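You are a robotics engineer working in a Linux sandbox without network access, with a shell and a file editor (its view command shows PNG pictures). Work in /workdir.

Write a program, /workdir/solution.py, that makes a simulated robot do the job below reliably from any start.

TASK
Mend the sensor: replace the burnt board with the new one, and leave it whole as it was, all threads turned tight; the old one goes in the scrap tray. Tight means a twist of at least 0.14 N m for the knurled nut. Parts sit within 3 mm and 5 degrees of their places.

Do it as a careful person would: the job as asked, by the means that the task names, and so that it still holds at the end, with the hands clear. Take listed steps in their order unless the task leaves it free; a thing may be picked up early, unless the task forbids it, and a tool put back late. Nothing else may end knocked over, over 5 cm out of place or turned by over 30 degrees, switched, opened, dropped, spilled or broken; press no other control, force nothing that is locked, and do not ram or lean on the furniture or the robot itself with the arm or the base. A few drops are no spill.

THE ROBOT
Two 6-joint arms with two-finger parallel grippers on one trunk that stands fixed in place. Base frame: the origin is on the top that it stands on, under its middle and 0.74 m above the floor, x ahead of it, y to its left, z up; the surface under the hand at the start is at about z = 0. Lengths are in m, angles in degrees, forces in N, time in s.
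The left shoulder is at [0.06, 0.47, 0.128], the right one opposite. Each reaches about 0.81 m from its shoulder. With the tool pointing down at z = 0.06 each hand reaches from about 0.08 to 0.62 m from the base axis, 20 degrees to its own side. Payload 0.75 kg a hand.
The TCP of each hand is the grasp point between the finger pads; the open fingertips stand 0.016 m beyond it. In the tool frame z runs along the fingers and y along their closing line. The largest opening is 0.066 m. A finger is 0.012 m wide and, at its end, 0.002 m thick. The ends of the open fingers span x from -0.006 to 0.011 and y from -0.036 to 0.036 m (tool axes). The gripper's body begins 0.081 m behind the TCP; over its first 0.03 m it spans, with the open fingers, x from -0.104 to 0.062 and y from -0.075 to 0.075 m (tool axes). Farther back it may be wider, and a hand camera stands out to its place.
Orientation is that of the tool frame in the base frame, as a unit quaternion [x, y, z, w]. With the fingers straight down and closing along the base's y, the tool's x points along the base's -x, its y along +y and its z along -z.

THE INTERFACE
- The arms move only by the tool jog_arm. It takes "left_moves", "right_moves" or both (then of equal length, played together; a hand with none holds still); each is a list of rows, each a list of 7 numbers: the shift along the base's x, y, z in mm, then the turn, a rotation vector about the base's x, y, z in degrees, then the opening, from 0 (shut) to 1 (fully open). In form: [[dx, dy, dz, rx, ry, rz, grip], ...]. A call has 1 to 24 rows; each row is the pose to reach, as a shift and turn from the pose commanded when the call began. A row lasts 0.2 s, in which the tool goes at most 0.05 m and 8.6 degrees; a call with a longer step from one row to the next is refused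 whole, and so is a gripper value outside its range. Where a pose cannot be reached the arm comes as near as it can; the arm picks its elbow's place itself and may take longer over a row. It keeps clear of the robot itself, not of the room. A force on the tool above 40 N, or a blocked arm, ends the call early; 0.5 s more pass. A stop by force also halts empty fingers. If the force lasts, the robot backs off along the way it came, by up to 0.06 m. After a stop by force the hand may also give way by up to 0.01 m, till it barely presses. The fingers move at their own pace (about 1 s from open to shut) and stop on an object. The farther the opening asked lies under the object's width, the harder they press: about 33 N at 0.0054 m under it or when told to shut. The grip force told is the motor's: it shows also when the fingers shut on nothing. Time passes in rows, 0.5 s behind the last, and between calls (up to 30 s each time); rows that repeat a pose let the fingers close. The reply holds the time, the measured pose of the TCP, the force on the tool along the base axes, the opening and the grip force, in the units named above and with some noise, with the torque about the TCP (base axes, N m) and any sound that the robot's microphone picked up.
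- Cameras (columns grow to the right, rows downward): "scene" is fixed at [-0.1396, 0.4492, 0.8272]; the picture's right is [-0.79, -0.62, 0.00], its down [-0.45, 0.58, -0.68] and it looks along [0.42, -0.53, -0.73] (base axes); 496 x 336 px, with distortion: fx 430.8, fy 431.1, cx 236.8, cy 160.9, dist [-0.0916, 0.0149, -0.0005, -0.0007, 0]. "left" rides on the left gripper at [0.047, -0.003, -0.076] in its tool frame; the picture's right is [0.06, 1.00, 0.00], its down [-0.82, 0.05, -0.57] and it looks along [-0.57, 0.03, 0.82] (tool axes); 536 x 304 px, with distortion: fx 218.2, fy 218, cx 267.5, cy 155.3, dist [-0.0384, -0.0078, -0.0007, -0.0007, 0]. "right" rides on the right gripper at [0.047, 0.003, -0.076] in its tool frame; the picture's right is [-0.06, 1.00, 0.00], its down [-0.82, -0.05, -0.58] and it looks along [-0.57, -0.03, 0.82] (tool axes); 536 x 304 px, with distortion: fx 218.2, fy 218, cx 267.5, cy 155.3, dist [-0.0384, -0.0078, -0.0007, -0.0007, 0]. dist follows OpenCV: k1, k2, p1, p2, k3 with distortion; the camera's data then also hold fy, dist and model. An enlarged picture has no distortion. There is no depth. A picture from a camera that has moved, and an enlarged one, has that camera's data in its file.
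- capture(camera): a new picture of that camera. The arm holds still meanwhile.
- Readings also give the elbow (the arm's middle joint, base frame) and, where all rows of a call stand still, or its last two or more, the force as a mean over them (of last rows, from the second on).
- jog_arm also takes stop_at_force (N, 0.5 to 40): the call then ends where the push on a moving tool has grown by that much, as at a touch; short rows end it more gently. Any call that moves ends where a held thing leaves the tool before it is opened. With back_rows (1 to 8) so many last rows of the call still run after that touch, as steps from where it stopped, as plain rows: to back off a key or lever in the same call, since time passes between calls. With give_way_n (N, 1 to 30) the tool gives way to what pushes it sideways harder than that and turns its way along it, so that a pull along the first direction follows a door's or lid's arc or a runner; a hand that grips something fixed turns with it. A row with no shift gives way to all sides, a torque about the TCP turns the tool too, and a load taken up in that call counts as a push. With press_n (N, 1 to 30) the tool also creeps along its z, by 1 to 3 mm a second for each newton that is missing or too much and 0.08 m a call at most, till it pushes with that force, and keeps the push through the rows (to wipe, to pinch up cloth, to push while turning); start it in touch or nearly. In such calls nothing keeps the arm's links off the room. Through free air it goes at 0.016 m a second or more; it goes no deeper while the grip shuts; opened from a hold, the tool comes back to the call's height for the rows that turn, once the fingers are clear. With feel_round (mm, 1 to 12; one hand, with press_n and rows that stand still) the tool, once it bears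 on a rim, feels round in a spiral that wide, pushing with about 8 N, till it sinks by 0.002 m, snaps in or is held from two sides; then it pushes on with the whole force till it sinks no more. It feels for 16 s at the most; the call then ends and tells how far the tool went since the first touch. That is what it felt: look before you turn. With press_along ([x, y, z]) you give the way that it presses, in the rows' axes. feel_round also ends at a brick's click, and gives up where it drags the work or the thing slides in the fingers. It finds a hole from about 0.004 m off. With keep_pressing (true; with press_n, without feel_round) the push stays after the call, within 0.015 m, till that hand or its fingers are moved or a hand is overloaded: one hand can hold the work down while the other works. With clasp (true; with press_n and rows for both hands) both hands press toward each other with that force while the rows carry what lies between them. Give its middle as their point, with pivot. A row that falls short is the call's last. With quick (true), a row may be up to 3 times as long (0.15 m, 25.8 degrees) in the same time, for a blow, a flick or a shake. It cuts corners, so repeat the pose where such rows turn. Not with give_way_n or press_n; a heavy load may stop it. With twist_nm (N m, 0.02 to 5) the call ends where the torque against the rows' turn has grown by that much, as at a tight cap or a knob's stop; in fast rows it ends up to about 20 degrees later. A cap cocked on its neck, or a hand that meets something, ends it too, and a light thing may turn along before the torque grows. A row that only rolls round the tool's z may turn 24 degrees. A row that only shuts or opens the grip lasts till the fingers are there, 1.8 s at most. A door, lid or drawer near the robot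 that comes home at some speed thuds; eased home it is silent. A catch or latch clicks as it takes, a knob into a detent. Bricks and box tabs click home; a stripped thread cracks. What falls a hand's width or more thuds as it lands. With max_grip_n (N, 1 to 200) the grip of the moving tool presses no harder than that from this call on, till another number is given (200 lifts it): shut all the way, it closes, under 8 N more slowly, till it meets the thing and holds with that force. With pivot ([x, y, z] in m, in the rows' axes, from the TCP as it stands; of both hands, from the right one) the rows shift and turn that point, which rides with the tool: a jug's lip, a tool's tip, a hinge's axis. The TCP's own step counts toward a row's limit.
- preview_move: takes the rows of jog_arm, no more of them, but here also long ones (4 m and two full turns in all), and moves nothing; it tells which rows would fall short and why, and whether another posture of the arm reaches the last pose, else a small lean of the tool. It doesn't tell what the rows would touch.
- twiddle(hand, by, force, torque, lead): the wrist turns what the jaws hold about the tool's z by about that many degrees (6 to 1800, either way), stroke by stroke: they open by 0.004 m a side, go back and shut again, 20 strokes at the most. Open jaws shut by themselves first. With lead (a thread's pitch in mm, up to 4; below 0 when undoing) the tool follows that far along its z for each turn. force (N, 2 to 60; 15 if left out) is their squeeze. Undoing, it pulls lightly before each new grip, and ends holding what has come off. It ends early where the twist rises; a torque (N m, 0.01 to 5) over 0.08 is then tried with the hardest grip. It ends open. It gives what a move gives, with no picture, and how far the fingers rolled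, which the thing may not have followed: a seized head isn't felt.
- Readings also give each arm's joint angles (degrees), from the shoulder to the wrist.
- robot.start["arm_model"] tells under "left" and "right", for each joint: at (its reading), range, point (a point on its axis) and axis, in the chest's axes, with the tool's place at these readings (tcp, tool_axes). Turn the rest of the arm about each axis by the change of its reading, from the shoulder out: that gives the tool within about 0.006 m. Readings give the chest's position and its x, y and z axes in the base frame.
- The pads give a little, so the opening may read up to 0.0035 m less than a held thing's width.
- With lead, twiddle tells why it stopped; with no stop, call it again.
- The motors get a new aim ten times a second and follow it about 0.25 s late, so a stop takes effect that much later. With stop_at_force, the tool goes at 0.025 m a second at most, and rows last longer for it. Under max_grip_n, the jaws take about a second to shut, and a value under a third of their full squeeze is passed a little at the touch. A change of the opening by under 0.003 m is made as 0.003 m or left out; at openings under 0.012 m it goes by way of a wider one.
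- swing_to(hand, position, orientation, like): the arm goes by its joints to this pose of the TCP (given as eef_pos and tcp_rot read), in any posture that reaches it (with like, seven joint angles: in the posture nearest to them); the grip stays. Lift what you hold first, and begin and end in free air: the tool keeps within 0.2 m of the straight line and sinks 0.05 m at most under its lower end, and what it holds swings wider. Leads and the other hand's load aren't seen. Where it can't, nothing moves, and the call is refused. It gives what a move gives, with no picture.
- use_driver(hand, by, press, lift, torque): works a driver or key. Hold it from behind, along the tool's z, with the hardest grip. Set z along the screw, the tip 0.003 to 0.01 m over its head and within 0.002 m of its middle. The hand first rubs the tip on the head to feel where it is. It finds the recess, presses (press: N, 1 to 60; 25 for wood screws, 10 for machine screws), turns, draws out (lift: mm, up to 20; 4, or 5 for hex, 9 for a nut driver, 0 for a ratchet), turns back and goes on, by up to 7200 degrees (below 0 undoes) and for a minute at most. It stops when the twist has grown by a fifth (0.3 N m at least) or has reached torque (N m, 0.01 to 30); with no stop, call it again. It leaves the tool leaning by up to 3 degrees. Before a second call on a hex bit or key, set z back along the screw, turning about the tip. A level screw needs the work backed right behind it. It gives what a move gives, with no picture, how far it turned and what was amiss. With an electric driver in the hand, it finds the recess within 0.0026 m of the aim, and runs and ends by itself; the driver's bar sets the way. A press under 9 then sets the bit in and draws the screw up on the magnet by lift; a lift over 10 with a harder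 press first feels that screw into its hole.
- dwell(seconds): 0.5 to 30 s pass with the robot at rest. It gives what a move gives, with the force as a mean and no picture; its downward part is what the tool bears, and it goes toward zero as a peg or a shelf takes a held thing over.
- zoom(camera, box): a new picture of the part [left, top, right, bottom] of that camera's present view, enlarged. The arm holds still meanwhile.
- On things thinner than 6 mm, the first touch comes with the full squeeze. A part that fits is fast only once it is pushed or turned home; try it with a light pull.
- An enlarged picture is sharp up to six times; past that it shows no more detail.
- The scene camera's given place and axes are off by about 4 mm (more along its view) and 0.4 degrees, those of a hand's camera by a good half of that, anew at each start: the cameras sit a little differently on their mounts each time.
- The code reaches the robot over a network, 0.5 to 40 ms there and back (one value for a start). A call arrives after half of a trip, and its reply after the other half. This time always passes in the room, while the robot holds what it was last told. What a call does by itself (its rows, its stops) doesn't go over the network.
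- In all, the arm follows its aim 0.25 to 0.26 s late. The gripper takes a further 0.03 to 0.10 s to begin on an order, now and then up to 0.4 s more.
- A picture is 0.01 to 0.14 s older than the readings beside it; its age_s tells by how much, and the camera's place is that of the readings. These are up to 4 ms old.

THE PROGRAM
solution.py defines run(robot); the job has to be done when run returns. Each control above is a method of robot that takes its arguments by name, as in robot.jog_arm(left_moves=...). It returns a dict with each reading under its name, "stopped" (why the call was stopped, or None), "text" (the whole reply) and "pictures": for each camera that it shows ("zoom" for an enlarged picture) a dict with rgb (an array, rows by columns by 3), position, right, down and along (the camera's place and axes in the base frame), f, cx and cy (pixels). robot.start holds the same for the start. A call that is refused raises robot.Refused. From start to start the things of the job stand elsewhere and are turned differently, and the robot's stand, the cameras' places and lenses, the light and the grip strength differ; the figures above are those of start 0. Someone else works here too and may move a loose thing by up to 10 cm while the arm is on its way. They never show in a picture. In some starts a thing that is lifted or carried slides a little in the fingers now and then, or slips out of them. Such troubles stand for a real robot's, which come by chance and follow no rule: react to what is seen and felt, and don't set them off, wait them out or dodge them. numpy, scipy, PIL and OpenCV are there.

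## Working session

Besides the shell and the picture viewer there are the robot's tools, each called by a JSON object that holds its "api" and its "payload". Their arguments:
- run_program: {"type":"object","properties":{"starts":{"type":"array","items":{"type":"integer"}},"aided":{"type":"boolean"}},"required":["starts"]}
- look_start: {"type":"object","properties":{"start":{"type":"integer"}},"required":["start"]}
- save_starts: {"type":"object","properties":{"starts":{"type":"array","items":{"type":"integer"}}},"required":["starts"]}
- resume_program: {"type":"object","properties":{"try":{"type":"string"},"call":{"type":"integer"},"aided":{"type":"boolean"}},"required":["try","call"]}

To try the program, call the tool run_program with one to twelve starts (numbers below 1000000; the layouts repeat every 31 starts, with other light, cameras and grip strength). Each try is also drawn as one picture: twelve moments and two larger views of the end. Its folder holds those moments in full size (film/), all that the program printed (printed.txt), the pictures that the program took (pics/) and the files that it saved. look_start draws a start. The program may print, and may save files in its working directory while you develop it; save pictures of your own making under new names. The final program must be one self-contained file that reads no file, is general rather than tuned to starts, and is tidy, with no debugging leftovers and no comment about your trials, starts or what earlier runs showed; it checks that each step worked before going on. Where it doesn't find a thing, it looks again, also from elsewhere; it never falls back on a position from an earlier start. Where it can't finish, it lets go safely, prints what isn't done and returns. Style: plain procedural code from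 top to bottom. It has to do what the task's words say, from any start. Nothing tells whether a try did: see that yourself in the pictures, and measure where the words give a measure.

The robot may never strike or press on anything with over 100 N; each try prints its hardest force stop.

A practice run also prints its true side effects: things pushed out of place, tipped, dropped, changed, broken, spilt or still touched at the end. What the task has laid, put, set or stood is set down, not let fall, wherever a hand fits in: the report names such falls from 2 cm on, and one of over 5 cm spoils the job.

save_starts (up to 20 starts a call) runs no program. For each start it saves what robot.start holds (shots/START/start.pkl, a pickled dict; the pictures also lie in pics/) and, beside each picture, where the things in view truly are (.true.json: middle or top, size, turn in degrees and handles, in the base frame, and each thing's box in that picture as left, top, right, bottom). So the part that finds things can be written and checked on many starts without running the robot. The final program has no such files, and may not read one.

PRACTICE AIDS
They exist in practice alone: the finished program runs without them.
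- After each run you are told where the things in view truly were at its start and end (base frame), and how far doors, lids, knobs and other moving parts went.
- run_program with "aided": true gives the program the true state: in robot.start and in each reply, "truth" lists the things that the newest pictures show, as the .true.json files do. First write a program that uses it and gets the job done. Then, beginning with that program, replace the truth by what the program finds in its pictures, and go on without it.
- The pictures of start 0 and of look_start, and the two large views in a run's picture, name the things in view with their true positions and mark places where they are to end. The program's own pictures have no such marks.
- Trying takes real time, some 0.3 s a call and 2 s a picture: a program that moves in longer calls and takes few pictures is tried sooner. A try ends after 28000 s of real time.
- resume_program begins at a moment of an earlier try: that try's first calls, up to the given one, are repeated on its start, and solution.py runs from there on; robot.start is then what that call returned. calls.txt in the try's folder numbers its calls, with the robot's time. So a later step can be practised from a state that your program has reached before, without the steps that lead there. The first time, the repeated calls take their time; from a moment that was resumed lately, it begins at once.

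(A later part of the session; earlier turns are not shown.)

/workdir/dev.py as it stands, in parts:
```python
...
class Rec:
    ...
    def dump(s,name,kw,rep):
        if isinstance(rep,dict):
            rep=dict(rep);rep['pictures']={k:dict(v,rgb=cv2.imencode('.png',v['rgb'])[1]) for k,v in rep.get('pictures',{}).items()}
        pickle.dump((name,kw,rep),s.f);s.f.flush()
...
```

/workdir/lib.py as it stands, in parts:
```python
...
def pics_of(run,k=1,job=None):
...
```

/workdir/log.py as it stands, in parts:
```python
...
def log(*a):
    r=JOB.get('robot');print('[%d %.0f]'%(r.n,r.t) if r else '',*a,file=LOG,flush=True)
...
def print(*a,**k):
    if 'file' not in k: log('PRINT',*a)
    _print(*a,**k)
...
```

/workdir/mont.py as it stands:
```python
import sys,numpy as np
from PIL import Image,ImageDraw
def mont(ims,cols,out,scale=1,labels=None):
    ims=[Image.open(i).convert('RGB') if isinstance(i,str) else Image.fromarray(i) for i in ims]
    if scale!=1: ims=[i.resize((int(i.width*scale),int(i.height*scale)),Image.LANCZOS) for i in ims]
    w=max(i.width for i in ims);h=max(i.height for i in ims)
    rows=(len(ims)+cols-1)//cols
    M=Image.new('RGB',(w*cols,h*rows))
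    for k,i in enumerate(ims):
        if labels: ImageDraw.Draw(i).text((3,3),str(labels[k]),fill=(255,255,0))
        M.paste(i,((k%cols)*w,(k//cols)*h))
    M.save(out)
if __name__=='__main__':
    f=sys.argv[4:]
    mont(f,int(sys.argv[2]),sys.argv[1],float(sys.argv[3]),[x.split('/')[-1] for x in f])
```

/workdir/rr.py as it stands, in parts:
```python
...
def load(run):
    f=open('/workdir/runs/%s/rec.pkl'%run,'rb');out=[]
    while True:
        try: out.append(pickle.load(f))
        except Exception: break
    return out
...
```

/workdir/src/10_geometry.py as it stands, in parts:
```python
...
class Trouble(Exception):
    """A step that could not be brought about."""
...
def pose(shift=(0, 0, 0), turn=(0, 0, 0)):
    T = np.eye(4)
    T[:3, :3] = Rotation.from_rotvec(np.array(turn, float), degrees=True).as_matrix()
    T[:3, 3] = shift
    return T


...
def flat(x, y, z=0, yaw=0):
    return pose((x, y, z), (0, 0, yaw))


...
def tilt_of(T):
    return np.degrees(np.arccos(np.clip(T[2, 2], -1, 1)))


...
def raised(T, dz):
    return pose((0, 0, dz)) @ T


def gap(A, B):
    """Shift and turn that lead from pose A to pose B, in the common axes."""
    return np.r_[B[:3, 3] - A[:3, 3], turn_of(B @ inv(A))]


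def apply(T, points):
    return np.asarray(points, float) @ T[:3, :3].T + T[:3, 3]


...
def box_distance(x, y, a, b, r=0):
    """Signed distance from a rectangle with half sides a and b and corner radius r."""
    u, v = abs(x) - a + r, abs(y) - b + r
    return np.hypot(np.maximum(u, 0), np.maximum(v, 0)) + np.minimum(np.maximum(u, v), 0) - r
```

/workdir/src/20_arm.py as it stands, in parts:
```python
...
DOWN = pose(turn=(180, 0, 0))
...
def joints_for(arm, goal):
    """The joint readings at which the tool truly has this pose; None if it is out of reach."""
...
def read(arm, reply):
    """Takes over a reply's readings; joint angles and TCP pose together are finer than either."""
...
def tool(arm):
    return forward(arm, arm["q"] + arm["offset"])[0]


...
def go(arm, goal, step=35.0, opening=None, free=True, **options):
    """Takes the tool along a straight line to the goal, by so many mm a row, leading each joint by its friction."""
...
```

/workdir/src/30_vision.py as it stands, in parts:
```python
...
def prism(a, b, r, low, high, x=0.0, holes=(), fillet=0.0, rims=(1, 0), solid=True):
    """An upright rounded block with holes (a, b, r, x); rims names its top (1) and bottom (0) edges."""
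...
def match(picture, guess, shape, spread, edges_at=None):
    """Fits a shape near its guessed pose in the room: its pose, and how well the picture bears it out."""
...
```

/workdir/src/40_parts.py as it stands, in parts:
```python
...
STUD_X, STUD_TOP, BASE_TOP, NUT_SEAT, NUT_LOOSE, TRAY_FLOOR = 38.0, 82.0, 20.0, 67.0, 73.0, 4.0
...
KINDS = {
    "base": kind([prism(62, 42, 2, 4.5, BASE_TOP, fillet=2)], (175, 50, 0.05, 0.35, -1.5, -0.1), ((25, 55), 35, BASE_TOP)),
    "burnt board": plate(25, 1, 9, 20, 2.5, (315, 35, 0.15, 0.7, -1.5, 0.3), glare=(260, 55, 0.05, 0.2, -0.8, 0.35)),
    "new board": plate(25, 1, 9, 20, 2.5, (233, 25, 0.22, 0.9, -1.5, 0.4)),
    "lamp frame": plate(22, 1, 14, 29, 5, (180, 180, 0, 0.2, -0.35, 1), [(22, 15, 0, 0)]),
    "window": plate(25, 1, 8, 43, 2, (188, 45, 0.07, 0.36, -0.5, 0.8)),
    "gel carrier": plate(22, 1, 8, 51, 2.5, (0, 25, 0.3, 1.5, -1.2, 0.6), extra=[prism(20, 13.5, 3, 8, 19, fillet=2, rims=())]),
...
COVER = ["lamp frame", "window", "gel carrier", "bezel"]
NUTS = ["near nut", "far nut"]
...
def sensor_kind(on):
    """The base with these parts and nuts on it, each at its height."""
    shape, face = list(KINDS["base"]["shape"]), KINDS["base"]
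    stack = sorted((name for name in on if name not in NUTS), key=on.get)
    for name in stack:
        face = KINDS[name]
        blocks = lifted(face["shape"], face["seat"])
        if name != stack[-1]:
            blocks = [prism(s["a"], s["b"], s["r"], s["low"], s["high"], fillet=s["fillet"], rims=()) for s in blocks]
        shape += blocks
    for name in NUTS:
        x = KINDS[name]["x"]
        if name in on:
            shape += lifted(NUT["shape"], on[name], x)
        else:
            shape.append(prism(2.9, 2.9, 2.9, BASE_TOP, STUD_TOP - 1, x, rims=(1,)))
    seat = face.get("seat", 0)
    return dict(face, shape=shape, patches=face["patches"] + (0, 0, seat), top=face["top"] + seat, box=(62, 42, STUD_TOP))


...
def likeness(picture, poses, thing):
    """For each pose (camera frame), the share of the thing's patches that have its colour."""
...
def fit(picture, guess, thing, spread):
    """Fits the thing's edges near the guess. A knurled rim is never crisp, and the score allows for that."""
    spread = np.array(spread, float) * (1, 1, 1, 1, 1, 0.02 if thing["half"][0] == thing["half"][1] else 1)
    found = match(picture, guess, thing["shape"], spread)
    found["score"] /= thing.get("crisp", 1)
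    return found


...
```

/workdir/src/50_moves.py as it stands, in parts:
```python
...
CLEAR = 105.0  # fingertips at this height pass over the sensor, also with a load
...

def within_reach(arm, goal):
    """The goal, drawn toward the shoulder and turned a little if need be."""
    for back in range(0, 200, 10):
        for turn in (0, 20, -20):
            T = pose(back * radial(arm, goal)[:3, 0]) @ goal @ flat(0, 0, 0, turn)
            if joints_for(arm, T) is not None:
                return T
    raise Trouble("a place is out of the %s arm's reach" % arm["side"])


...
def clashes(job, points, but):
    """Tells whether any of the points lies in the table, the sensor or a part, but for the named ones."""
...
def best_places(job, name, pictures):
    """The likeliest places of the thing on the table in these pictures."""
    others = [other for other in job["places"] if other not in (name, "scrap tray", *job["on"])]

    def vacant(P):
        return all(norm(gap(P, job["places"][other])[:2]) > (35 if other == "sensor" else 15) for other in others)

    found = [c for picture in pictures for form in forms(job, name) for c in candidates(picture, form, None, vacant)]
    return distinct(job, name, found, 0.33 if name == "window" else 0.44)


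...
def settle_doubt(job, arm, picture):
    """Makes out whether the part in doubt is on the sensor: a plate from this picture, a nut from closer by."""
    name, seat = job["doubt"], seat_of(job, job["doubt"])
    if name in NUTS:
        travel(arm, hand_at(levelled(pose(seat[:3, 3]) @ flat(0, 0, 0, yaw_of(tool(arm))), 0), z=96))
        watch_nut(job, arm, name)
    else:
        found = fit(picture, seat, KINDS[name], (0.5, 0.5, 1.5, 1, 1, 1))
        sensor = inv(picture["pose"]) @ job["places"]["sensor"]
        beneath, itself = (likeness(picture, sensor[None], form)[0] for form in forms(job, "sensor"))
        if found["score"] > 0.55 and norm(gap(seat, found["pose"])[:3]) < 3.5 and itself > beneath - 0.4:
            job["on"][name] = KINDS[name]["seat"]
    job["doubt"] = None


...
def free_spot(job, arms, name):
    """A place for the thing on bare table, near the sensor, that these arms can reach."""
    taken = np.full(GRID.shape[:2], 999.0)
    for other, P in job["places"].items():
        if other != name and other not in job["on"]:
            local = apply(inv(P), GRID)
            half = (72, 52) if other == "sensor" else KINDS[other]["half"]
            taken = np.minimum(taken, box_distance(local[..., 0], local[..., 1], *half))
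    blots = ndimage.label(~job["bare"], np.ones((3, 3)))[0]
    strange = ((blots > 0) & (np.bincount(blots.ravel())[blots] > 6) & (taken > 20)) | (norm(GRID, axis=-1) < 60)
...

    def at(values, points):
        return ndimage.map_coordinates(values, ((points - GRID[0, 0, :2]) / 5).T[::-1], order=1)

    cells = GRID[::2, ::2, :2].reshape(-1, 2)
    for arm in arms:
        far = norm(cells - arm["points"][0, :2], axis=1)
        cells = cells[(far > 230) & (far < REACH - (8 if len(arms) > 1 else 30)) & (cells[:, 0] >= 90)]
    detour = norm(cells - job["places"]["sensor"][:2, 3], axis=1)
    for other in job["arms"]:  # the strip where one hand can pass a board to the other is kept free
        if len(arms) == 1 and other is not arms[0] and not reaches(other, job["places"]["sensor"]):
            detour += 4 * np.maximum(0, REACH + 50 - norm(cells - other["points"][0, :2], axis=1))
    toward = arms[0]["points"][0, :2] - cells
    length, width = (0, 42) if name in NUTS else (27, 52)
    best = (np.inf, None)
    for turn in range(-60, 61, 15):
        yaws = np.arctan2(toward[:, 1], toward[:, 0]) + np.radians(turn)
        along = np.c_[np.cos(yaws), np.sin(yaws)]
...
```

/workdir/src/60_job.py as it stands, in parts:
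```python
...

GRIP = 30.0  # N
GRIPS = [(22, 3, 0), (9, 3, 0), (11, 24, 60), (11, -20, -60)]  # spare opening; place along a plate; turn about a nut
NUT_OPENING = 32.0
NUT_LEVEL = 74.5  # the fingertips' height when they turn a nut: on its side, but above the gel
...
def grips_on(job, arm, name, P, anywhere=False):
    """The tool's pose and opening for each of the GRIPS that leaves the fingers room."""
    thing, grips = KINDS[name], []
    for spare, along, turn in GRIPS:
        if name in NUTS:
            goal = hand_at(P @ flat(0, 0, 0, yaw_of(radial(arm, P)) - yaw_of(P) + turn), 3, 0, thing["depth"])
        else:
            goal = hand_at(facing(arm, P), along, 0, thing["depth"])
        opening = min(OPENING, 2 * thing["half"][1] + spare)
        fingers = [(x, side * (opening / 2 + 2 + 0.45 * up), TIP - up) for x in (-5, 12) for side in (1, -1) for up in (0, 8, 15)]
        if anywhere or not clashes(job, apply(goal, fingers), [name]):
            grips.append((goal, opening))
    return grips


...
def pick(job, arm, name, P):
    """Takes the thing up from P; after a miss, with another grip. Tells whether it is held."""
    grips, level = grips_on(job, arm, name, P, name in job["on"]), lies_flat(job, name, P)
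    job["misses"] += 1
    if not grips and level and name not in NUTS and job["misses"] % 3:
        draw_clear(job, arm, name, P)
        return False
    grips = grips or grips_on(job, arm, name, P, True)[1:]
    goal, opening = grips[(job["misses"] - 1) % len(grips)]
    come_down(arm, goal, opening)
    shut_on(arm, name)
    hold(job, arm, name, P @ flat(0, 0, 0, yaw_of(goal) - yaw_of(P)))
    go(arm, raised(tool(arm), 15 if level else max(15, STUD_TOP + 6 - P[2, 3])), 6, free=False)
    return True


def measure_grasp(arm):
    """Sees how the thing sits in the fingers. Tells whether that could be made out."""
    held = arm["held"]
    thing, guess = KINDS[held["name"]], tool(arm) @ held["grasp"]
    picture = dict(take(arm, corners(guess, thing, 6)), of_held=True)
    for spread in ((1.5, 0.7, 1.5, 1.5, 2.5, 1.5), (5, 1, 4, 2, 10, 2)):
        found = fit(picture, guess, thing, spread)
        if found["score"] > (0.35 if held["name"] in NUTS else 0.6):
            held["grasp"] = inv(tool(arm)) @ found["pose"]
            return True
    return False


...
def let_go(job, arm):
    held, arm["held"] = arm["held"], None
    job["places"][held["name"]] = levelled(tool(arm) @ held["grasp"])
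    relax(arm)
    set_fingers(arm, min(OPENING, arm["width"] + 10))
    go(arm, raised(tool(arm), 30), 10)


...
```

```bash
cd /workdir && cat dev.py log.py lib.py t24.py t25.py rr.py; ls runs | tail -30; df -h /workdir | tail -1
```

```text
import pickle,time
np.set_printoptions(precision=2,suppress=True,linewidth=220)
class Rec:
    def __init__(s,r):
        s.r=r;s.start=r.start;s.Refused=r.Refused;s.n=0;s.t=0;s.f=open('rec.pkl','wb');s.truth=r.start.get('truth');s.dump('start',{},r.start)
    def dump(s,name,kw,rep):
        if isinstance(rep,dict):
            rep=dict(rep);rep['pictures']={k:dict(v,rgb=cv2.imencode('.png',v['rgb'])[1]) for k,v in rep.get('pictures',{}).items()}
        pickle.dump((name,kw,rep),s.f);s.f.flush()
    def __getattr__(s,name):
        def call(**kw):
            s.n+=1
            try: rep=getattr(s.r,name)(**kw)
            except s.Refused as e:
                s.dump(name,kw,str(e));raise
            s.dump(name,kw,rep)
            if rep.get('truth'): s.truth=rep['truth']
            s.t=rep.get('time_s',s.t)
            return rep
        return call
def show(arm,tag='',goal=None):
    T=tool(arm);r=arm['reply'];h=arm['side']
    print('[%d]'%arm['robot'].n,tag,'t%.0f'%r['time_s'],T[:3,3].round(1) if goal is None else gap(goal,T).round(1),'sl',slack(arm).round(1),'F',arm['force'].round(),'Tz',r[h+'_torque'][2],'w%.1f'%arm['width'],r[h+'_gripper_force'],r['stopped'] or '')
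def extra(arm):
    print('   ',[l for l in arm['reply']['text'].split('\n') if not l.startswith(('left','right','chest','time_s'))])
def truth(robot,*names):
    print('    true',*[(t['name'].split()[-1],[round(1000*c) for c in t['centre']],t['yaw'],t['tilt']) for t in robot.truth if t['name'] in names])
def keep(name,*things):
    pickle.dump([{k:v for k,v in t.items() if k!='robot'} if isinstance(t,dict) else t for t in things],open(name+'.pkl','wb'))
def restore(robot,path):
    things=pickle.load(open('/workdir/runs/'+path+'.pkl','rb'))
    for t in things:
        if isinstance(t,dict) and 'side' in t: t['robot']=robot
    return things

LOG=open('log.txt','w');JOB={}
def log(*a):
    r=JOB.get('robot');print('[%d %.0f]'%(r.n,r.t) if r else '',*a,file=LOG,flush=True)
def f1(v): return '('+' '.join('%.1f'%x for x in v)+')'
TN={'sensor':'sensor base','new board':'board','window':'acrylic window','bezel':'sensor bezel','near nut':'knurled nut','far nut':'knurled nut'}
def tru(name):
    return [(round(1000*t['centre'][0]),round(1000*t['centre'][1]),round(1000*t['foot_top_z'][0]),t['yaw'],t['tilt']) for t in (JOB['robot'].truth or []) if t['name']==TN.get(name,name)]
def wrapf(name,after=None,before=None):
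    f=globals()[name]
    def g(*a,**k):
        if before: before(*a,**k)
        r=f(*a,**k)
        if after: after(r,*a,**k)
        return r
    globals()[name]=g
def st(arm): return 'F%s Tz%.2f w%.1f %s'%(f1(arm['force']),arm['reply'][arm['side']+'_torque'][2],arm['width'],(arm['reply']['stopped'] or '')[:90])
QUIET=[0];PROBE=False
def rec_after(r,picture,guess,thing,spread):
    if not QUIET[0]: log('   rec %.2f n%d'%(r['score'],r['points']),f1(gap(np.eye(4),inv(guess)@r['pose'])),'tilt %.1f'%tilt_of(r['pose']))
wrapf('fit',rec_after)
wrapf('watch_nut',lambda r,job,arm,name:log(' watch',name,r is not None,'%.1f'%job['on'].get(name,0),f1([*job['places']['sensor'][:3,3],yaw_of(job['places']['sensor'])]),tru('sensor'),[t[2] for t in tru(name)]))
wrapf('glance',lambda r,job,arm,name:log(' glanced',name))
wrapf('pull_off',lambda r,job,arm,name:log(' pulled',r))
def q_on(*a,**k): QUIET[0]=1
def q_off(r,*a,**k):
    QUIET[0]=0
    if r: log('   cand',[('%.2f'%s,f1(P[:2,3])) for s,P in r])
wrapf('candidates',q_off,q_on)
wrapf('locate',lambda r,job,arm,name,**k:log(' located',arm['side'],name,f1([*r[:3,3],yaw_of(r)]),tru(name),{n:round(z,1) for n,z in job['on'].items() if 'nut' in n} if name=='sensor' else '',len(job['on'])))
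def go_after(r,arm,goal,step=35,opening=None,free=True,**k):
    e=gap(goal,tool(arm))
    if not free or r or norm(e[:3])>6: log('  go z%.0f'%(goal[2,3]-TIP),f1(e),st(arm))
wrapf('go',go_after)
wrapf('settle',lambda r,arm,goal,*a,**k:log('  settle',r,f1(gap(goal,tool(arm)))) if (len(a)<4 or a[3]>0) else None)
wrapf('roll',lambda r,arm,angle,opening,*a,**k:log('  roll %d'%angle,'wr%.0f sl%.1f'%(wrist(arm),slack(arm)[5]),f1(tool(arm)[:3,3]),st(arm)) if opening==0 or r else None)
wrapf('shut_on',lambda r,arm,name:log('  shut',name,f1(tool(arm)[:3,3]),st(arm)))
wrapf('measure_grasp',lambda r,arm:log('  grasp',r,f1(gap(np.eye(4),DOWN@arm['held']['grasp'])),tru(arm['held']['name']),tru('sensor')))
wrapf('free_spot',lambda r,job,arms,name:log(' spot',name,f1([*r[:2,3],yaw_of(r)])))
wrapf('learn_arm',lambda r,job,arm,name:log(' learned',arm['side'],name,f1(arm['offset']),f1(job['places'][name][:3,3]),tru(name)))
wrapf('find_mount',lambda r,arm:log(' mount',r))
_persist=persist;SKIP=[0]
def persist(job,step,name,*d):
    JOB.update(job);k=JOB.get('k',0);JOB['k']=k+1
    if k<SKIP[0] or ONLY and k not in ONLY: return
    log('STEP',k,step.__name__,name,*d)
    arms=[{a:v for a,v in arm.items() if a!='robot'} for arm in job['arms']]
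    pickle.dump((k,dict(job,robot=None,arms=arms,arm=[a is job['arm'] for a in job['arms']].index(True))),open('job%d_%d.pkl'%(k,job['robot'].n),'wb'))
    _persist(job,step,name,*d)
_print=print
def print(*a,**k):
    if 'file' not in k: log('PRINT',*a)
    _print(*a,**k)
_run=run
def run(robot):
    robot=Rec(robot)
    if RESUME:
        k,job=pickle.load(open('/workdir/runs/'+RESUME,'rb'));job['robot']=robot
        for a in job['arms']: a['robot']=robot;a.setdefault('surveys',1)
        job['arm']=job['arms'][job['arm']];job.setdefault('misses',0);job.setdefault('fallen',None);globals()['new_job']=lambda r:job;SKIP[0]=k
    _run(robot);log('END')
wrapf('swing_down',lambda r,arm,d:log('  swing %.1f'%d,f1(tool(arm)[:3,3]),st(arm)),lambda arm,d:log('  from',f1(tool(arm)[:3,3])))
wrapf('confirm_askew',lambda r,job,arm,name,P:log(' askew',name,r and f1([*r[0][:3,3],*turn_of(inv(levelled(r[0]))@r[0])[:2]]),tru(name)))

wrapf('draw_clear',lambda r,job,arm,name,P:log(' drew',name,f1(P[:3,3]),f1(job['places'][name][:3,3])))
wrapf('come_down',None,lambda arm,goal,opening:log('  down',f1(goal[:3,3]),'open %.0f'%opening))
wrapf('seated',lambda r,job,arm,name:log(' seated',name,r,'%.1f'%job['on'].get(name,0)))
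_mend=mend
def mend(job):
    try: _mend(job)
    except Exception:
        import traceback;log(traceback.format_exc());raise
import glob
exec(''.join(open(f).read() for f in sorted(glob.glob('/workdir/src/[1-8]*.py'))))
np.set_printoptions(precision=2,suppress=True,linewidth=220)
class Fake:
    def __init__(s,start): s.start=start
def ik(arm,C,q):
    q=q.copy()
    for _ in range(30):
        T,J=forward(arm,q);m=gap(T,C);st=np.linalg.solve(J.T@J+1e-4*np.eye(6),J.T@m);q+=st*min(1,15/abs(st).max())
    return q
import pickle,rr
from mont import mont
def pictures_of(run,state,first=None):
    arm=pickle.load(open('/workdir/runs/'+state+'.pkl','rb'))[0]
    out={}
    for k,(n,kw,rep) in enumerate(rr.load(run)):
        if isinstance(rep,str): continue
        if arm['side']+'_eef_pos' in rep: read(arm,rep)
        if n in('zoom','capture'):
            p=rr.pic(rep);p.update(pose=camera(arm),q=arm['q'],mount=arm['mount'],width=arm['width'],held=None,tool=tool(arm),truth=rep.get('truth'));out[k]=p
    return arm,out
def overlay(pic,T,shape,scale=2,color=(255,0,255)):
    im=cv2.resize(pic['rgb'],None,fx=scale,fy=scale,interpolation=cv2.INTER_CUBIC)
    p,t=edges(pic,T,shape)
    for u,v in (project(pic,apply(T,p))+0.5)*scale-0.5: cv2.circle(im,(int(round(u)),int(round(v))),0,color,-1)
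    return im
def topview(pic,T,z,a=55,b=32,s=10):
    X,Y=np.meshgrid(np.arange(-a,a,1/s),np.arange(-b,b,1/s))
    im=sample(pic['rgb'],project(pic,apply(T,np.stack([X,Y,0*X+z],-1))))
    for x in range(-50,51,10): 
        for y in range(-30,31,5): cv2.drawMarker(im,(int((x+a)*s),int((y+b)*s)),(255,0,255),cv2.MARKER_CROSS,5)
    return im
def job_of(run,k=1):
    f=sorted(glob.glob('/workdir/runs/%s/job%d_*.pkl'%(run,k)))[0]
    return pickle.load(open(f,'rb'))[1]
def pics_of(run,k=1,job=None):
    job=job or job_of(run,k);out={}
    for n,(name,kw,rep) in enumerate(rr.load(run)):
        if isinstance(rep,str): continue
        for arm in job['arms']:
            if arm['side']+'_eef_pos' in rep: read(arm,rep)
        if name in('zoom','capture'):
            arm=job['arms'][kw['camera']=='right']
            p=rr.pic(rep);p.update(pose=camera(arm),q=arm['q'],mount=arm['mount'],width=arm['width'],held=None,tool=tool(arm),truth=rep.get('truth'),table=arm['table'],side=arm['side']);out[n]=p
    return job,out
def shrunk(p,k):
    q={a:b for a,b in p.items() if a not in('maps','colours')}
    q['rgb']=cv2.resize(p['rgb'],None,fx=k,fy=k,interpolation=cv2.INTER_AREA);q['f']=p['f']*k;q['cx']=(p['cx']+.5)*k-.5;q['cy']=(p['cy']+.5)*k-.5
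    if 'fy' in q:q['fy']=p['fy']*k
    return q
from lib import *
import re,sys
# collect window pictures: table views, held views, on-sensor doubt views
out=[]
for d in sorted(glob.glob('runs/03[567]_*')):
    run=d.split('/')[1];L=open(d+'/log.txt').read().split('\n');want=[];step=''
    for i,l in enumerate(L):
        if 'STEP' in l: step=l
        m=re.match(r'\[(\d+) \d+\]  located \w+ window \(([-\d. ]+)\)',l)
        if m and ' rec ' in L[i-1]: want.append(('table',int(m[1]),flat(*map(float,m[2].split())),float(L[i-1].split()[3])))
        m=re.match(r'\[(\d+) \d+\]   grasp \w+ \(([-\d. ]+)\)',l)
        if m and 'window' in step: v=list(map(float,m[2].split()));want.append(('held',int(m[1]),inv(DOWN)@pose(v[:3],v[3:]),float(L[i-1].split()[3])))
    if not want: continue
    job,pics=pics_of(run,max(int(f.split('job')[1].split('_')[0]) for f in glob.glob(d+'/job*')))
    for kind_ in('table','held'):
        w=[x for x in want if x[0]==kind_]
        if not w: continue
        _,k,P,s=min(w,key=lambda x:x[3]);p=pics[k];p.pop('truth')
        out.append((run,kind_,k,p,P if kind_=='table' else p['tool']@P,s))
pickle.dump(out,open('tmp/win.pkl','wb'))
from lib import *
import lib
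D=pickle.load(open('tmp/win.pkl','rb'))
def grain(rgb,s=1.0):
    image = cv2.GaussianBlur(100 * np.log(rgb.astype(np.float32) + 25), (0, 0), s)
    gx, gy = cv2.Sobel(image, cv2.CV_32F, 1, 0) / 8, cv2.Sobel(image, cv2.CV_32F, 0, 1) / 8
    return np.sqrt(np.median((gx*gx+gy*gy).sum(2)))
src=open('src/30_vision.py').read();a=src.index('def edge_maps');b=src.index('def support');em=src[a:b]
for run,kd,k,p,P,s in sorted(D,key=lambda d:d[5])[:22]:
    row=[]
    for sg in (1.0,1.5,2.0):
        exec(em.replace('(0, 0), 1.0)','(0, 0), %s)'%sg),lib.__dict__);p.pop('maps',None)
        f=fit(p,P,KINDS['window'],(1.5,1,1.5,1,1.5,1.5));g=fit(p,P@flat(9,12,0,8),KINDS['window'],(1.5,1,1.5,1,1.5,1.5))
        row.append('%.2f/%.2f g%.2f'%(f['score'],g['score'],grain(p['rgb'],sg)))
    print(run,kd,k,s,*row,sep='  ')
import pickle,sys,numpy as np,cv2
np.set_printoptions(precision=2,suppress=True,linewidth=220)
def load(run):
    f=open('/workdir/runs/%s/rec.pkl'%run,'rb');out=[]
    while True:
        try: out.append(pickle.load(f))
        except Exception: break
    return out
def pic(rep):
    p=dict(list(rep['pictures'].values())[0]);p['rgb']=cv2.imdecode(p['rgb'],1);return p
if __name__=='__main__':
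    R=load(sys.argv[1]);a,b=int(sys.argv[2]),int(sys.argv[3])
    for k,(n,kw,rep) in list(enumerate(R))[a:b+1]:
        h='left' if 'left_moves' in kw or kw.get('hand')=='left' or n=='start' else 'right'
        if isinstance(rep,str) or h+'_eef_pos' not in rep: print(k,n,rep if isinstance(rep,str) else '');continue
        rows=np.array(kw.get(h+'_moves',[[0]]))
        print(k,h[0],len(rows),rows[-1],np.array(rep[h+'_eef_pos'])*1000,np.array(rep[h+'_joint angles'])[[0,1,3,4,5,6]],rep[h+'_wrist_force'],[l for l in rep['text'].split('\n') if not l.startswith(('left_','right_','chest','time_s'))])
035_start23
035_start6
035_start7
035_start8
035_start9
036_start1
036_start10
036_start15
036_start18
036_start19
036_start21
036_start24
036_start27
036_start28
036_start30
036_start7
036_start8
037_start310
037_start312
037_start313
037_start314
037_start315
037_start319
037_start323
037_start326
037_start327
037_start332
037_start336
037_start339
038_start339
/dev/vda        252G  8.5G   73G  11% /
```

```bash
cd /workdir && cat > t26.py <<'EOF'
from lib import *
import re,sys
# sensor views with window on top (present) or lamp frame on top (absent)
out=[]
for d in sorted(glob.glob('runs/03[567]_*')):
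    run=d.split('/')[1];L=open(d+'/log.txt').read().split('\n');want=[];step=''
    for i,l in enumerate(L):
        if 'STEP' in l: step=l
        m=re.match(r'\[(\d+) \d+\]  located \w+ sensor \(([-\d. ]+)\).* (\d)$',l)
        if m and m[3] in '23' and 'nut' not in l and ('window' in step or 'lamp' in step): want.append((int(m[3])==3,int(m[1]),flat(*map(float,m[2].split()))))
    if not want: continue
    job,pics=pics_of(run,max(int(f.split('job')[1].split('_')[0]) for f in glob.glob(d+'/job*')))
    for pres,k,P in want:
        if k not in pics: continue
        p=pics[k];p.pop('truth')
        out.append((run,pres,k,p,P))
pickle.dump(out,open('tmp/wdoubt.pkl','wb'));print(len(out))
EOF
time python3 t26.py
```

```text
166
real	0m32.718s
user	0m31.910s
sys	0m0.844s
```

```bash
cd /workdir && grep -n "STEP\|PRINT" runs/037_start332/log.txt | head -40; grep -n -A40 "STEP 5" runs/037_start332/log.txt | head -70
```

```text
1:[0 0] STEP 0 get_bearings sensor
26:[51 66] STEP 1 advance near nut table
90:[144 195] STEP 2 advance far nut table
158:[246 326] STEP 3 advance bezel table
175:[267 347] STEP 4 advance gel carrier table
193:[288 370] STEP 5 advance window table
211:[309 395] STEP 6 advance lamp frame table
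227:[331 422] STEP 7 advance burnt board scrap tray
248:[359 452] STEP 8 advance new board sensor
298:[427 533] STEP 9 advance lamp frame sensor
333:[463 572] STEP 10 advance window sensor
348:[479 593] PRINT Trying again: it can't be seen how the window sits in the fingers
375:[512 637] PRINT Trying again: it can't be seen how the window sits in the fingers
402:[545 680] PRINT Trying again: it can't be seen how the window sits in the fingers
429:[575 721] PRINT Trying again: it can't be seen how the window sits in the fingers
456:[608 763] PRINT Trying again: it can't be seen how the window sits in the fingers
483:[643 807] PRINT Trying again: it can't be seen how the window sits in the fingers
510:[673 848] PRINT Trying again: it can't be seen how the window sits in the fingers
525:[673 848] PRINT Stopped: too many mishaps with the window. Not done: the window is not on the sensor; the gel carrier is not on the sensor; the bezel is not on the sensor; the near nut is not on the sensor; the far nut is not on the sensor.
193:[288 370] STEP 5 advance window table
194-[289 373]   go z132 (-0.6 -0.7 -9.3 -1.2 0.6 -0.2) F(-3.0 -7.0 -2.6) Tz-0.03 w65.9 
195-[290 373]    rec 0.79 n581 (0.3 -0.4 0.6 -0.1 -0.7 0.0) tilt 0.7
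196-[292 374]    rec 0.78 n576 (0.6 -0.1 0.2 -0.1 -0.2 0.0) tilt 0.2
197-[292 374]  located right sensor (196.4 -70.2 0.9 87.4) [(195, -71, 0, -93.0, 0)] {} 3
198-[293 374]  spot window (380.0 -310.0 161.6)
199-[293 374]   down (196.2 -73.2 61.9) open 66
200-[294 375]   settle True (0.2 -0.8 2.4 -0.3 -0.0 0.2)
201-[295 376]   go z46 (0.7 0.6 0.9 0.2 -0.2 -0.2) F(0.9 2.0 2.8) Tz0.05 w65.9 
202-[295 376]   settle True (0.7 0.6 0.9 0.2 -0.2 -0.2)
203-[297 379]   shut window (196.5 -72.2 62.5) F(-1.0 -2.7 0.2) Tz0.01 w49.0 
204-[298 381]   go z91 (0.4 0.0 -0.9 0.1 -0.1 -0.1) F(-0.7 1.2 -5.7) Tz-0.01 w49.0 
205-[302 387]    rec 0.53 n240 (-0.5 0.1 0.7 -0.1 -0.1 0.2) tilt 0.2
206-[302 387]    rec 0.53 n240 (-0.5 0.1 0.7 -0.2 -0.1 0.2) tilt 0.2
207-[302 387]   grasp False (-1.9 -0.0 -18.7 -0.2 -0.2 0.1) [(379, -311, 42, 161.0, 0)] [(195, -71, 0, -93.0, 0)]
208-[304 390]   go z1 (0.4 -0.2 0.6 -0.2 0.0 0.1) F(1.6 0.4 6.2) Tz0.05 w49.0 
209-[309 395]    rec 0.56 n267 (-0.7 0.9 0.3 0.1 0.0 0.2) tilt 0.1
210-[309 395]  located right window (380.8 -311.3 0.3 161.9) [(380, -311, 0, 161.0, 0)]  2
211-[309 395] STEP 6 advance lamp frame table
212-[311 400]    rec 0.83 n757 (-0.4 -0.2 0.7 0.0 -0.1 -0.1) tilt 0.1
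213-[313 401]    rec 0.81 n753 (0.7 0.1 0.1 -0.1 -0.1 0.1) tilt 0.1
214-[313 401]  located right sensor (196.4 -70.2 0.8 87.5) [(195, -71, 0, -93.0, 0)] {} 2
215-[314 401]  spot lamp frame (330.0 -400.0 -165.5)
216-[314 401]   down (196.3 -73.2 50.8) open 66
217-[316 403]   settle True (0.1 1.0 2.4 0.3 -0.2 0.1)
218-[317 404]   go z35 (-0.7 -0.0 0.0 0.1 0.2 -0.1) F(0.2 1.9 3.3) Tz0.04 w65.9 
219-[317 404]   settle True (-0.7 -0.0 0.0 0.1 0.2 -0.1)
220-[319 407]   shut lamp frame (195.4 -72.8 50.7) F(1.6 2.5 0.6) Tz0.02 w42.9 
221-[320 410]   go z93 (0.5 -0.9 -2.7 0.0 -0.0 -0.1) F(0.9 0.0 -5.8) Tz-0.03 w42.9 
222-[324 415]    rec 0.79 n381 (-0.6 0.1 0.6 -0.0 -0.1 -0.1) tilt 1.4
223-[324 415]   grasp True (-3.2 0.1 -20.4 0.2 -0.4 0.0) [(327, -400, 34, -166.0, 1)] [(195, -71, 0, -93.0, 0)]
224-[326 418]   go z3 (-0.8 0.9 1.3 0.1 -0.1 -0.1) F(1.8 0.3 11.3) Tz-0.01 w42.9 
225-[331 422]    rec 0.86 n404 (-0.2 1.0 -0.1 0.1 -0.6 -0.3) tilt 0.6
226-[331 422]  located right lamp frame (329.7 -399.9 -0.1 -165.9) [(329, -399, 0, -166.0, 0)]  1
227-[331 422] STEP 7 advance burnt board scrap tray
228-[332 426]   go z110 (-1.4 1.0 -6.8 -0.4 0.3 0.1) F(-4.9 -5.9 -1.7) Tz-0.02 w65.9 
229-[333 426]    rec 0.87 n498 (-17.3 -9.5 0.4 -0.8 1.1 2.2) tilt 1.4
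230-[335 427]    rec 0.87 n501 (-0.6 -0.2 -0.8 -0.1 -0.2 0.2) tilt 0.2
231-[335 427]  located right scrap tray (328.3 -143.7 -0.4 97.4) [(327, -144, 0, -83.0, 0)]  1
232-[338 430]    rec 0.76 n669 (0.0 -0.6 0.3 -0.0 0.9 -0.2) tilt 0.9
233-[340 431]    rec 0.74 n667 (-0.9 0.5 0.0 0.0 -0.1 0.2) tilt 0.1
```

```bash
cd /workdir && cat > t27.py <<'EOF'
from lib import *
D=pickle.load(open('tmp/wdoubt.pkl','rb'))
on2={'new board':20,'lamp frame':29};on3=dict(on2,window=43)
rows=[]
for run,pres,k,p,P in D:
    seat=P@flat(0,0,43)
    f=match(p,seat,KINDS['window']['shape'],(0.5,0.5,1.5,1,1,1))
    S=inv(p['pose'])@P
    b,i=(likeness(p,S[None],sensor_kind(o))[0] for o in (on2,on3))
    # outer rim of the top alone
    sh=[prism(48,25,1,0,8,rims=(1,))]
    g=match(p,seat,sh,(0.5,0.5,0.8,.5,.5,.5))
    rows.append((pres,f['score'],norm(gap(seat,f['pose'])[:3]),b,i,g['score'],run,k))
    p.pop('maps',None);p.pop('colours',None)
for pres in (True,False):
    r=sorted([x for x in rows if x[0]==pres],key=lambda x:x[1]*(1 if pres else -1))
    print(pres,len(r))
    for x in r[:14]: print('  %.2f d%.1f beneath %.2f itself %.2f rim %.2f %s %d'%x[1:])
    a=np.array([x[1:6] for x in r]);print(a.min(0),np.median(a,0),a.max(0))
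EOF
time python3 t27.py
```

```text
True 66
  0.66 d0.5 beneath 0.50 itself 1.00 rim 0.80 036_start8 553
  0.66 d0.6 beneath 0.00 itself 1.00 rim 0.80 036_start24 541
  0.66 d0.2 beneath 0.62 itself 1.00 rim 0.80 036_start18 569
  0.67 d0.7 beneath 0.25 itself 1.00 rim 0.79 036_start19 308
  0.67 d0.5 beneath 0.38 itself 1.00 rim 0.80 036_start18 352
  0.67 d0.4 beneath 0.00 itself 1.00 rim 0.78 036_start19 504
  0.67 d0.5 beneath 0.88 itself 1.00 rim 0.79 037_start310 305
  0.68 d0.8 beneath 0.75 itself 1.00 rim 0.80 037_start310 563
  0.69 d0.4 beneath 0.62 itself 1.00 rim 0.84 037_start319 531
  0.69 d0.6 beneath 0.75 itself 1.00 rim 0.83 037_start319 316
  0.69 d0.4 beneath 0.62 itself 1.00 rim 0.79 037_start332 292
  0.70 d0.8 beneath 0.88 itself 1.00 rim 0.85 037_start312 584
  0.70 d0.7 beneath 1.00 itself 1.00 rim 0.85 036_start21 354
  0.70 d0.7 beneath 0.75 itself 1.00 rim 0.81 037_start336 525
[0.66 0.11 0.   1.   0.78] [0.73 0.61 0.38 1.   0.86] [0.81 3.17 1.   1.   0.89]
False 100
  0.68 d6.4 beneath 1.00 itself 0.75 rim 0.66 036_start10 515
  0.65 d5.3 beneath 1.00 itself 0.00 rim 0.37 035_start8 360
  0.60 d4.8 beneath 1.00 itself 0.75 rim 0.42 037_start313 362
  0.58 d5.3 beneath 1.00 itself 0.38 rim 0.66 035_start10 418
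  0.58 d6.3 beneath 1.00 itself 0.88 rim 0.30 036_start28 489
  0.57 d4.3 beneath 1.00 itself 0.75 rim 0.42 037_start314 364
  0.57 d5.3 beneath 1.00 itself 0.75 rim 0.41 037_start313 492
  0.56 d4.8 beneath 1.00 itself 0.75 rim 0.39 037_start326 520
  0.56 d4.8 beneath 1.00 itself 1.00 rim 0.34 035_start9 481
  0.56 d5.6 beneath 1.00 itself 0.25 rim 0.43 037_start323 374
  0.56 d4.8 beneath 1.00 itself 0.75 rim 0.61 035_start6 474
  0.55 d3.7 beneath 1.00 itself 0.38 rim 0.67 037_start314 511
  0.55 d4.7 beneath 1.00 itself 0.88 rim 0.40 036_start27 527
  0.55 d6.3 beneath 1.00 itself 0.75 rim 0.66 035_start10 394
[0.19 0.82 1.   0.   0.13] [0.5  4.56 1.   0.75 0.37] [0.68 7.5  1.   1.   0.67]
real	0m22.842s
user	0m22.376s
sys	0m0.643s
```

```bash
cd /workdir && cat > t26.py <<'EOF'
from lib import *
import re,sys
out=[]
for d in sorted(glob.glob('runs/03[67]_*')):
    run=d.split('/')[1];L=open(d+'/log.txt').read().split('\n');want=[];step=0
    for i,l in enumerate(L):
        if 'STEP' in l: step=int(l.split()[3])
        m=re.match(r'\[(\d+) \d+\]  located \w+ sensor \(([-\d. ]+)\).* (\d)$',l)
        if m and 'nut' not in l and step>2: want.append((int(m[3]),step,int(m[1]),flat(*map(float,m[2].split()))))
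    if not want: continue
    job,pics=pics_of(run,max(int(f.split('job')[1].split('_')[0]) for f in glob.glob(d+'/job*')))
    for n,step,k,P in want:
        if k not in pics: continue
        p=pics[k];p.pop('truth')
        out.append((run,n,step,k,p,P))
pickle.dump(out,open('tmp/doubt.pkl','wb'));print(len(out))
EOF
python3 t26.py
cat > t27.py <<'EOF'
from lib import *
D=pickle.load(open('tmp/doubt.pkl','rb'))
rows={}
for run,n,step,k,p,P in D:
    order=['burnt board' if step<8 else 'new board']+COVER
    for pres,idx in ((True,n-1),(False,n)):
        if not 0<=idx<5: continue
        name=order[idx];K=KINDS[name]
        on={o:KINDS[o]['seat'] for o in order[:idx]}
        seat=P@flat(0,0,K['seat'])
        f=match(p,seat,K['shape'],(0.5,0.5,1.5,1,1,1))
        f2=match(p,seat,K['shape'],(0.4,0.4,0.5,.3,.3,.4))
        S=inv(p['pose'])@P
        b,i=(likeness(p,S[None],sensor_kind(o))[0] for o in (on,{**on,name:K['seat']}))
        sh=[prism(48,K['half'][1],K['shape'][0]['r'],0,K['top'],rims=(1,))]
        g=match(p,seat,sh,(0.4,0.4,0.5,.3,.3,.4))
        rows.setdefault((name,pres),[]).append((f['score'],norm(gap(seat,f['pose'])[:3]),f2['score'],norm(gap(seat,f2['pose'])[:3]),g['score'],norm(gap(seat,g['pose'])[:3]),i-b,i))
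    p.pop('maps',None);p.pop('colours',None)
pickle.dump(rows,open('tmp/doubt_rows.pkl','wb'))
for key,r in sorted(rows.items()):
    a=np.array(r);print(key,len(a));print('   ',a.min(0),'\n   ',np.median(a,0),'\n   ',a.max(0))
EOF
time python3 t27.py
```

```text
274
('bezel', False) 51
    [ 0.32  1.7   0.25  0.21  0.11  0.1  -1.    0.  ] 
    [ 0.54  6.2   0.42  1.    0.3   2.04 -1.    0.  ] 
    [ 0.62  8.04  0.56  2.73  0.62  4.32 -1.    0.  ]
('bezel', True) 47
    [0.73 0.02 0.73 0.03 0.84 0.06 1.   1.  ] 
    [0.76 0.28 0.76 0.19 0.89 0.4  1.   1.  ] 
    [0.79 0.97 0.79 0.63 0.92 1.2  1.   1.  ]
('burnt board', True) 28
    [ 0.21  0.3   0.14  0.23  0.15  0.23 -0.25  0.75] 
    [0.77 0.87 0.77 0.65 0.87 0.63 0.   1.  ] 
    [0.82 4.53 0.82 1.42 0.89 1.87 0.38 1.  ]
('gel carrier', False) 48
    [ 0.34  1.71  0.35  0.12  0.4   0.16 -1.    0.  ] 
    [ 0.61  4.38  0.47  1.15  0.63  1.81 -1.    0.  ] 
    [ 0.72  6.66  0.61  2.33  0.73  2.37 -1.    0.  ]
('gel carrier', True) 51
    [0.71 0.07 0.71 0.05 0.8  0.05 1.   1.  ] 
    [0.76 0.35 0.76 0.23 0.89 0.33 1.   1.  ] 
    [0.78 3.46 0.78 1.33 0.91 1.51 1.   1.  ]
('lamp frame', False) 63
    [ 0.19  1.18  0.08  0.42  0.03  0.15 -1.    0.  ] 
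    [ 0.38  2.61  0.33  1.27  0.46  1.6  -1.    0.  ] 
    [ 0.52  8.29  0.51  2.31  0.58  2.49 -0.12  0.62]
('lamp frame', True) 55
    [0.79 0.25 0.79 0.17 0.88 0.12 1.   1.  ] 
    [0.84 0.79 0.84 0.52 0.9  0.59 1.   1.  ] 
    [0.86 1.88 0.86 1.39 0.93 1.18 1.   1.  ]
('new board', False) 10
    [ 0.11  4.68  0.02  0.02  0.    0.   -1.    0.  ] 
    [ 0.12  5.3   0.04  0.08  0.    0.   -1.    0.  ] 
    [ 0.14  6.58  0.05  0.24  0.01  0.01 -1.    0.  ]
('new board', True) 35
    [ 0.63  0.38  0.63  0.36  0.72  0.34 -0.25  0.75] 
    [0.75 1.11 0.75 0.81 0.85 0.79 0.   1.  ] 
    [0.8  3.28 0.8  2.   0.89 1.84 0.   1.  ]
('window', False) 55
    [ 0.28  0.97  0.16  0.08  0.13  0.76 -0.75  0.25] 
    [ 0.47  4.61  0.38  1.1   0.34  1.07 -0.25  0.75] 
    [0.68 7.5  0.45 1.33 0.43 3.78 0.   1.  ]
('window', True) 48
    [0.66 0.11 0.64 0.09 0.79 0.1  0.   1.  ] 
    [0.72 0.57 0.72 0.41 0.86 0.42 0.5  1.  ] 
    [0.8  3.17 0.8  2.23 0.89 2.05 1.   1.  ]
real	1m16.848s
user	1m15.803s
sys	0m1.127s
```

```bash
cd /workdir && cp -r src old/src_037 && python3 - <<'EOF'
import re
def sub(f,a,b):
    s=open(f).read();assert s.count(a)==1,(f,a,s.count(a));open(f,'w').write(s.replace(a,b))
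P,M,J='src/40_parts.py','src/50_moves.py','src/60_job.py'
sub(P,'''(188, 45, 0.07, 0.36, -0.5, 0.8)),''','''(188, 45, 0.07, 0.36, -0.5, 0.8), crisp=0.7),''')
sub(P,'''    return dict(face, shape=shape, patches=face["patches"] + (0, 0, seat), top=face["top"] + seat, box=(62, 42, STUD_TOP))
''','''    return dict(face, shape=shape, patches=face["patches"] + (0, 0, seat), top=face["top"] + seat, crisp=1,
                box=(62, 42, STUD_TOP))
''')
sub(P,'''Fits the thing's edges near the guess. A knurled rim is never crisp, and the score allows for that.''',
 '''Fits the thing's edges near the guess. Knurled and clear rims are never crisp; the score allows for that.''')
sub(M,'''0.33 if name == "window" else 0.44''','0.44')
sub(M,'''        found = fit(picture, seat, KINDS[name], (0.5, 0.5, 1.5, 1, 1, 1))
''','''        found = match(picture, seat, KINDS[name]["shape"], (0.4, 0.4, 0.5, 0.3, 0.3, 0.4))
''')
sub(M,'''found["score"] > 0.55 and norm(gap(seat, found["pose"])[:3]) < 3.5 and itself''','''found["score"] > 0.54 and itself''')
sub(M,'''def within_reach(arm, goal):''','''def off_trunk(T):
    """Tells whether the gripper keeps clear of the robot's trunk at this pose."""
    out = norm(T[:2, 3])
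    return out > 94 + 16 * abs(T[:2, 1] @ T[:2, 3]) / out


def within_reach(arm, goal):''')
sub(M,'''            if joints_for(arm, T) is not None:
                return T''','''            if off_trunk(T) and joints_for(arm, T) is not None:
                return T''')
sub(M,'''    detour = norm(cells - job["places"]["sensor"][:2, 3], axis=1)
''','''    detour = norm(cells - job["places"]["sensor"][:2, 3], axis=1) + 3 * np.maximum(0, 200 - norm(cells, axis=1))
''')
sub(M,'''near the sensor, that these arms can reach''','''near the sensor but not by the trunk, that these arms can reach''')
sub(J,'''        if anywhere or not clashes(job, apply(goal, fingers), [name]):
''','''        if off_trunk(goal) and (anywhere or not clashes(job, apply(goal, fingers), [name])):
''')
sub(J,'''    grips = grips or grips_on(job, arm, name, P, True)[1:]
    goal, opening''','''    grips = grips or grips_on(job, arm, name, P, True)[-3:]
    if not grips:
        raise Trouble("the %s lies too close to the trunk" % name)
    goal, opening''')
sub(J,'''    go(arm, raised(tool(arm), 15 if level else max(15, STUD_TOP + 6 - P[2, 3])), 6, free=False)
    return True
''','''    low = tool(arm)
    under = TRUNK_FOOT - box_distance(*inv(P)[:2, 3], *KINDS[name]["half"])
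    if under > 0:
        low[:2, 3] += (1.3 * under + 4) * P[:2, 3] / norm(P[:2, 3])
        go(arm, raised(low, 2), 4, free=False)
    go(arm, raised(low, 15 if level else max(15, STUD_TOP + 6 - P[2, 3])), 6, free=False)
    if level and name not in NUTS:
        go(arm, within_reach(arm, raised(low, CLEAR)))
        if measure_grasp(arm) and tilt_of(DOWN @ arm["held"]["grasp"]) > 12:
            go(arm, low, 4, free=False)
            let_go(job, arm)
            return False
    return True
''')
sub(J,'''    """Takes the thing up from P; after a miss, with another grip. Tells whether it is held."""''',
'''    """Takes the thing up from P; after a miss, with another grip. Tells whether it is held.
    What lies under the trunk's foot is drawn out first, and what comes up askew is put back."""''')
sub(J,'''GRIP = 30.0  # N
''','''GRIP = 30.0  # N
TRUNK_FOOT = 62.0  # its radius
''')
sub(J,'''(0.35 if held["name"] in NUTS else 0.6)''','''(0.35 if held["name"] in NUTS else 0.55)''')
sub(J,'''    for spread in ((1.5, 0.7, 1.5, 1.5, 2.5, 1.5), (5, 1, 4, 2, 10, 2)):''','''    for spread in ((1.5, 0.7, 1.5, 1.5, 2.5, 1.5), (5, 1, 4, 2, 10, 2), (5, 1, 5, 2, 20, 2)):''')
EOF
python3 - <<'EOF'
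import pickle,numpy as np
D=pickle.load(open('/workdir/tmp/doubt.pkl','rb'));R=pickle.load(open('/workdir/tmp/doubt_rows.pkl','rb'))
b=[d for d in D if d[1]==1 and d[2]<8]
for d,r in zip(b,R[('burnt board',True)]):
    if r[2]<0.68: print(d[0],d[2],d[3],np.round(r,2))
EOF
sed -n 1,200p t20.py
```

```text
036_start21 7 407 [0.21 4.53 0.14 0.74 0.15 0.66 0.38 1.  ]
037_start313 7 385 [0.5  1.36 0.49 1.42 0.54 1.51 0.   1.  ]
from t18 import *
import copy
seen={}
for f in sorted(glob.glob('runs/0[2-9]*/job1_*.pkl')):
    run=f.split('/')[1];n=int(run.split('start')[1])
    if int(run[:3])>=21: seen[n%31]=f
ims=[];lab=[]
for n,f in sorted(seen.items()):
    job=pickle.load(open(f,'rb'))[1];job['places'].pop('relay',None)
    if len(sys.argv)<2:
        fill=(GRID[...,0]>40)&(GRID[...,0]<250)&(abs(GRID[...,1])<380)&(norm(GRID,axis=-1)>70)
        for o,P in job['places'].items():
            l=apply(inv(P),GRID);fill&=box_distance(l[...,0],l[...,1],*((62,42) if o=='sensor' else KINDS[o]['half']))>12
        job['bare']|=fill
    arm=job['arms'][[bool(a['views']) for a in job['arms']].index(True)];other=[a for a in job['arms'] if a is not arm][0];arm['held']=other['held']=1;out=[]
    try:
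        for name in NUTS+COVER[::-1]:
            job['places'][name]=P=free_spot(job,[arm],name);job['on'].pop(name);out.append('(%d %d)'%tuple(P[:2,3]))
        if reaches(other,job['places']['sensor']): pass
        elif not reaches(arm,job['places']['scrap tray']):
            job['places']['burnt board']=P=free_spot(job,[arm,other],'burnt board');job['on'].pop('burnt board');out.append('burnt(%d %d)'%tuple(P[:2,3]))
        elif not reaches(arm,job['places']['new board']):
            job['places']['new board']=P=free_spot(job,[other,arm],'new board');out.append('new(%d %d)'%tuple(P[:2,3]))
    except Trouble as e: out.append(str(e))
    print(n,arm['side'],*out);ims.append(cv2.resize(mapim(job),None,fx=.52,fy=.52,interpolation=cv2.INTER_AREA));lab.append(n)
mont(ims,4,'m.png',1,lab)
```

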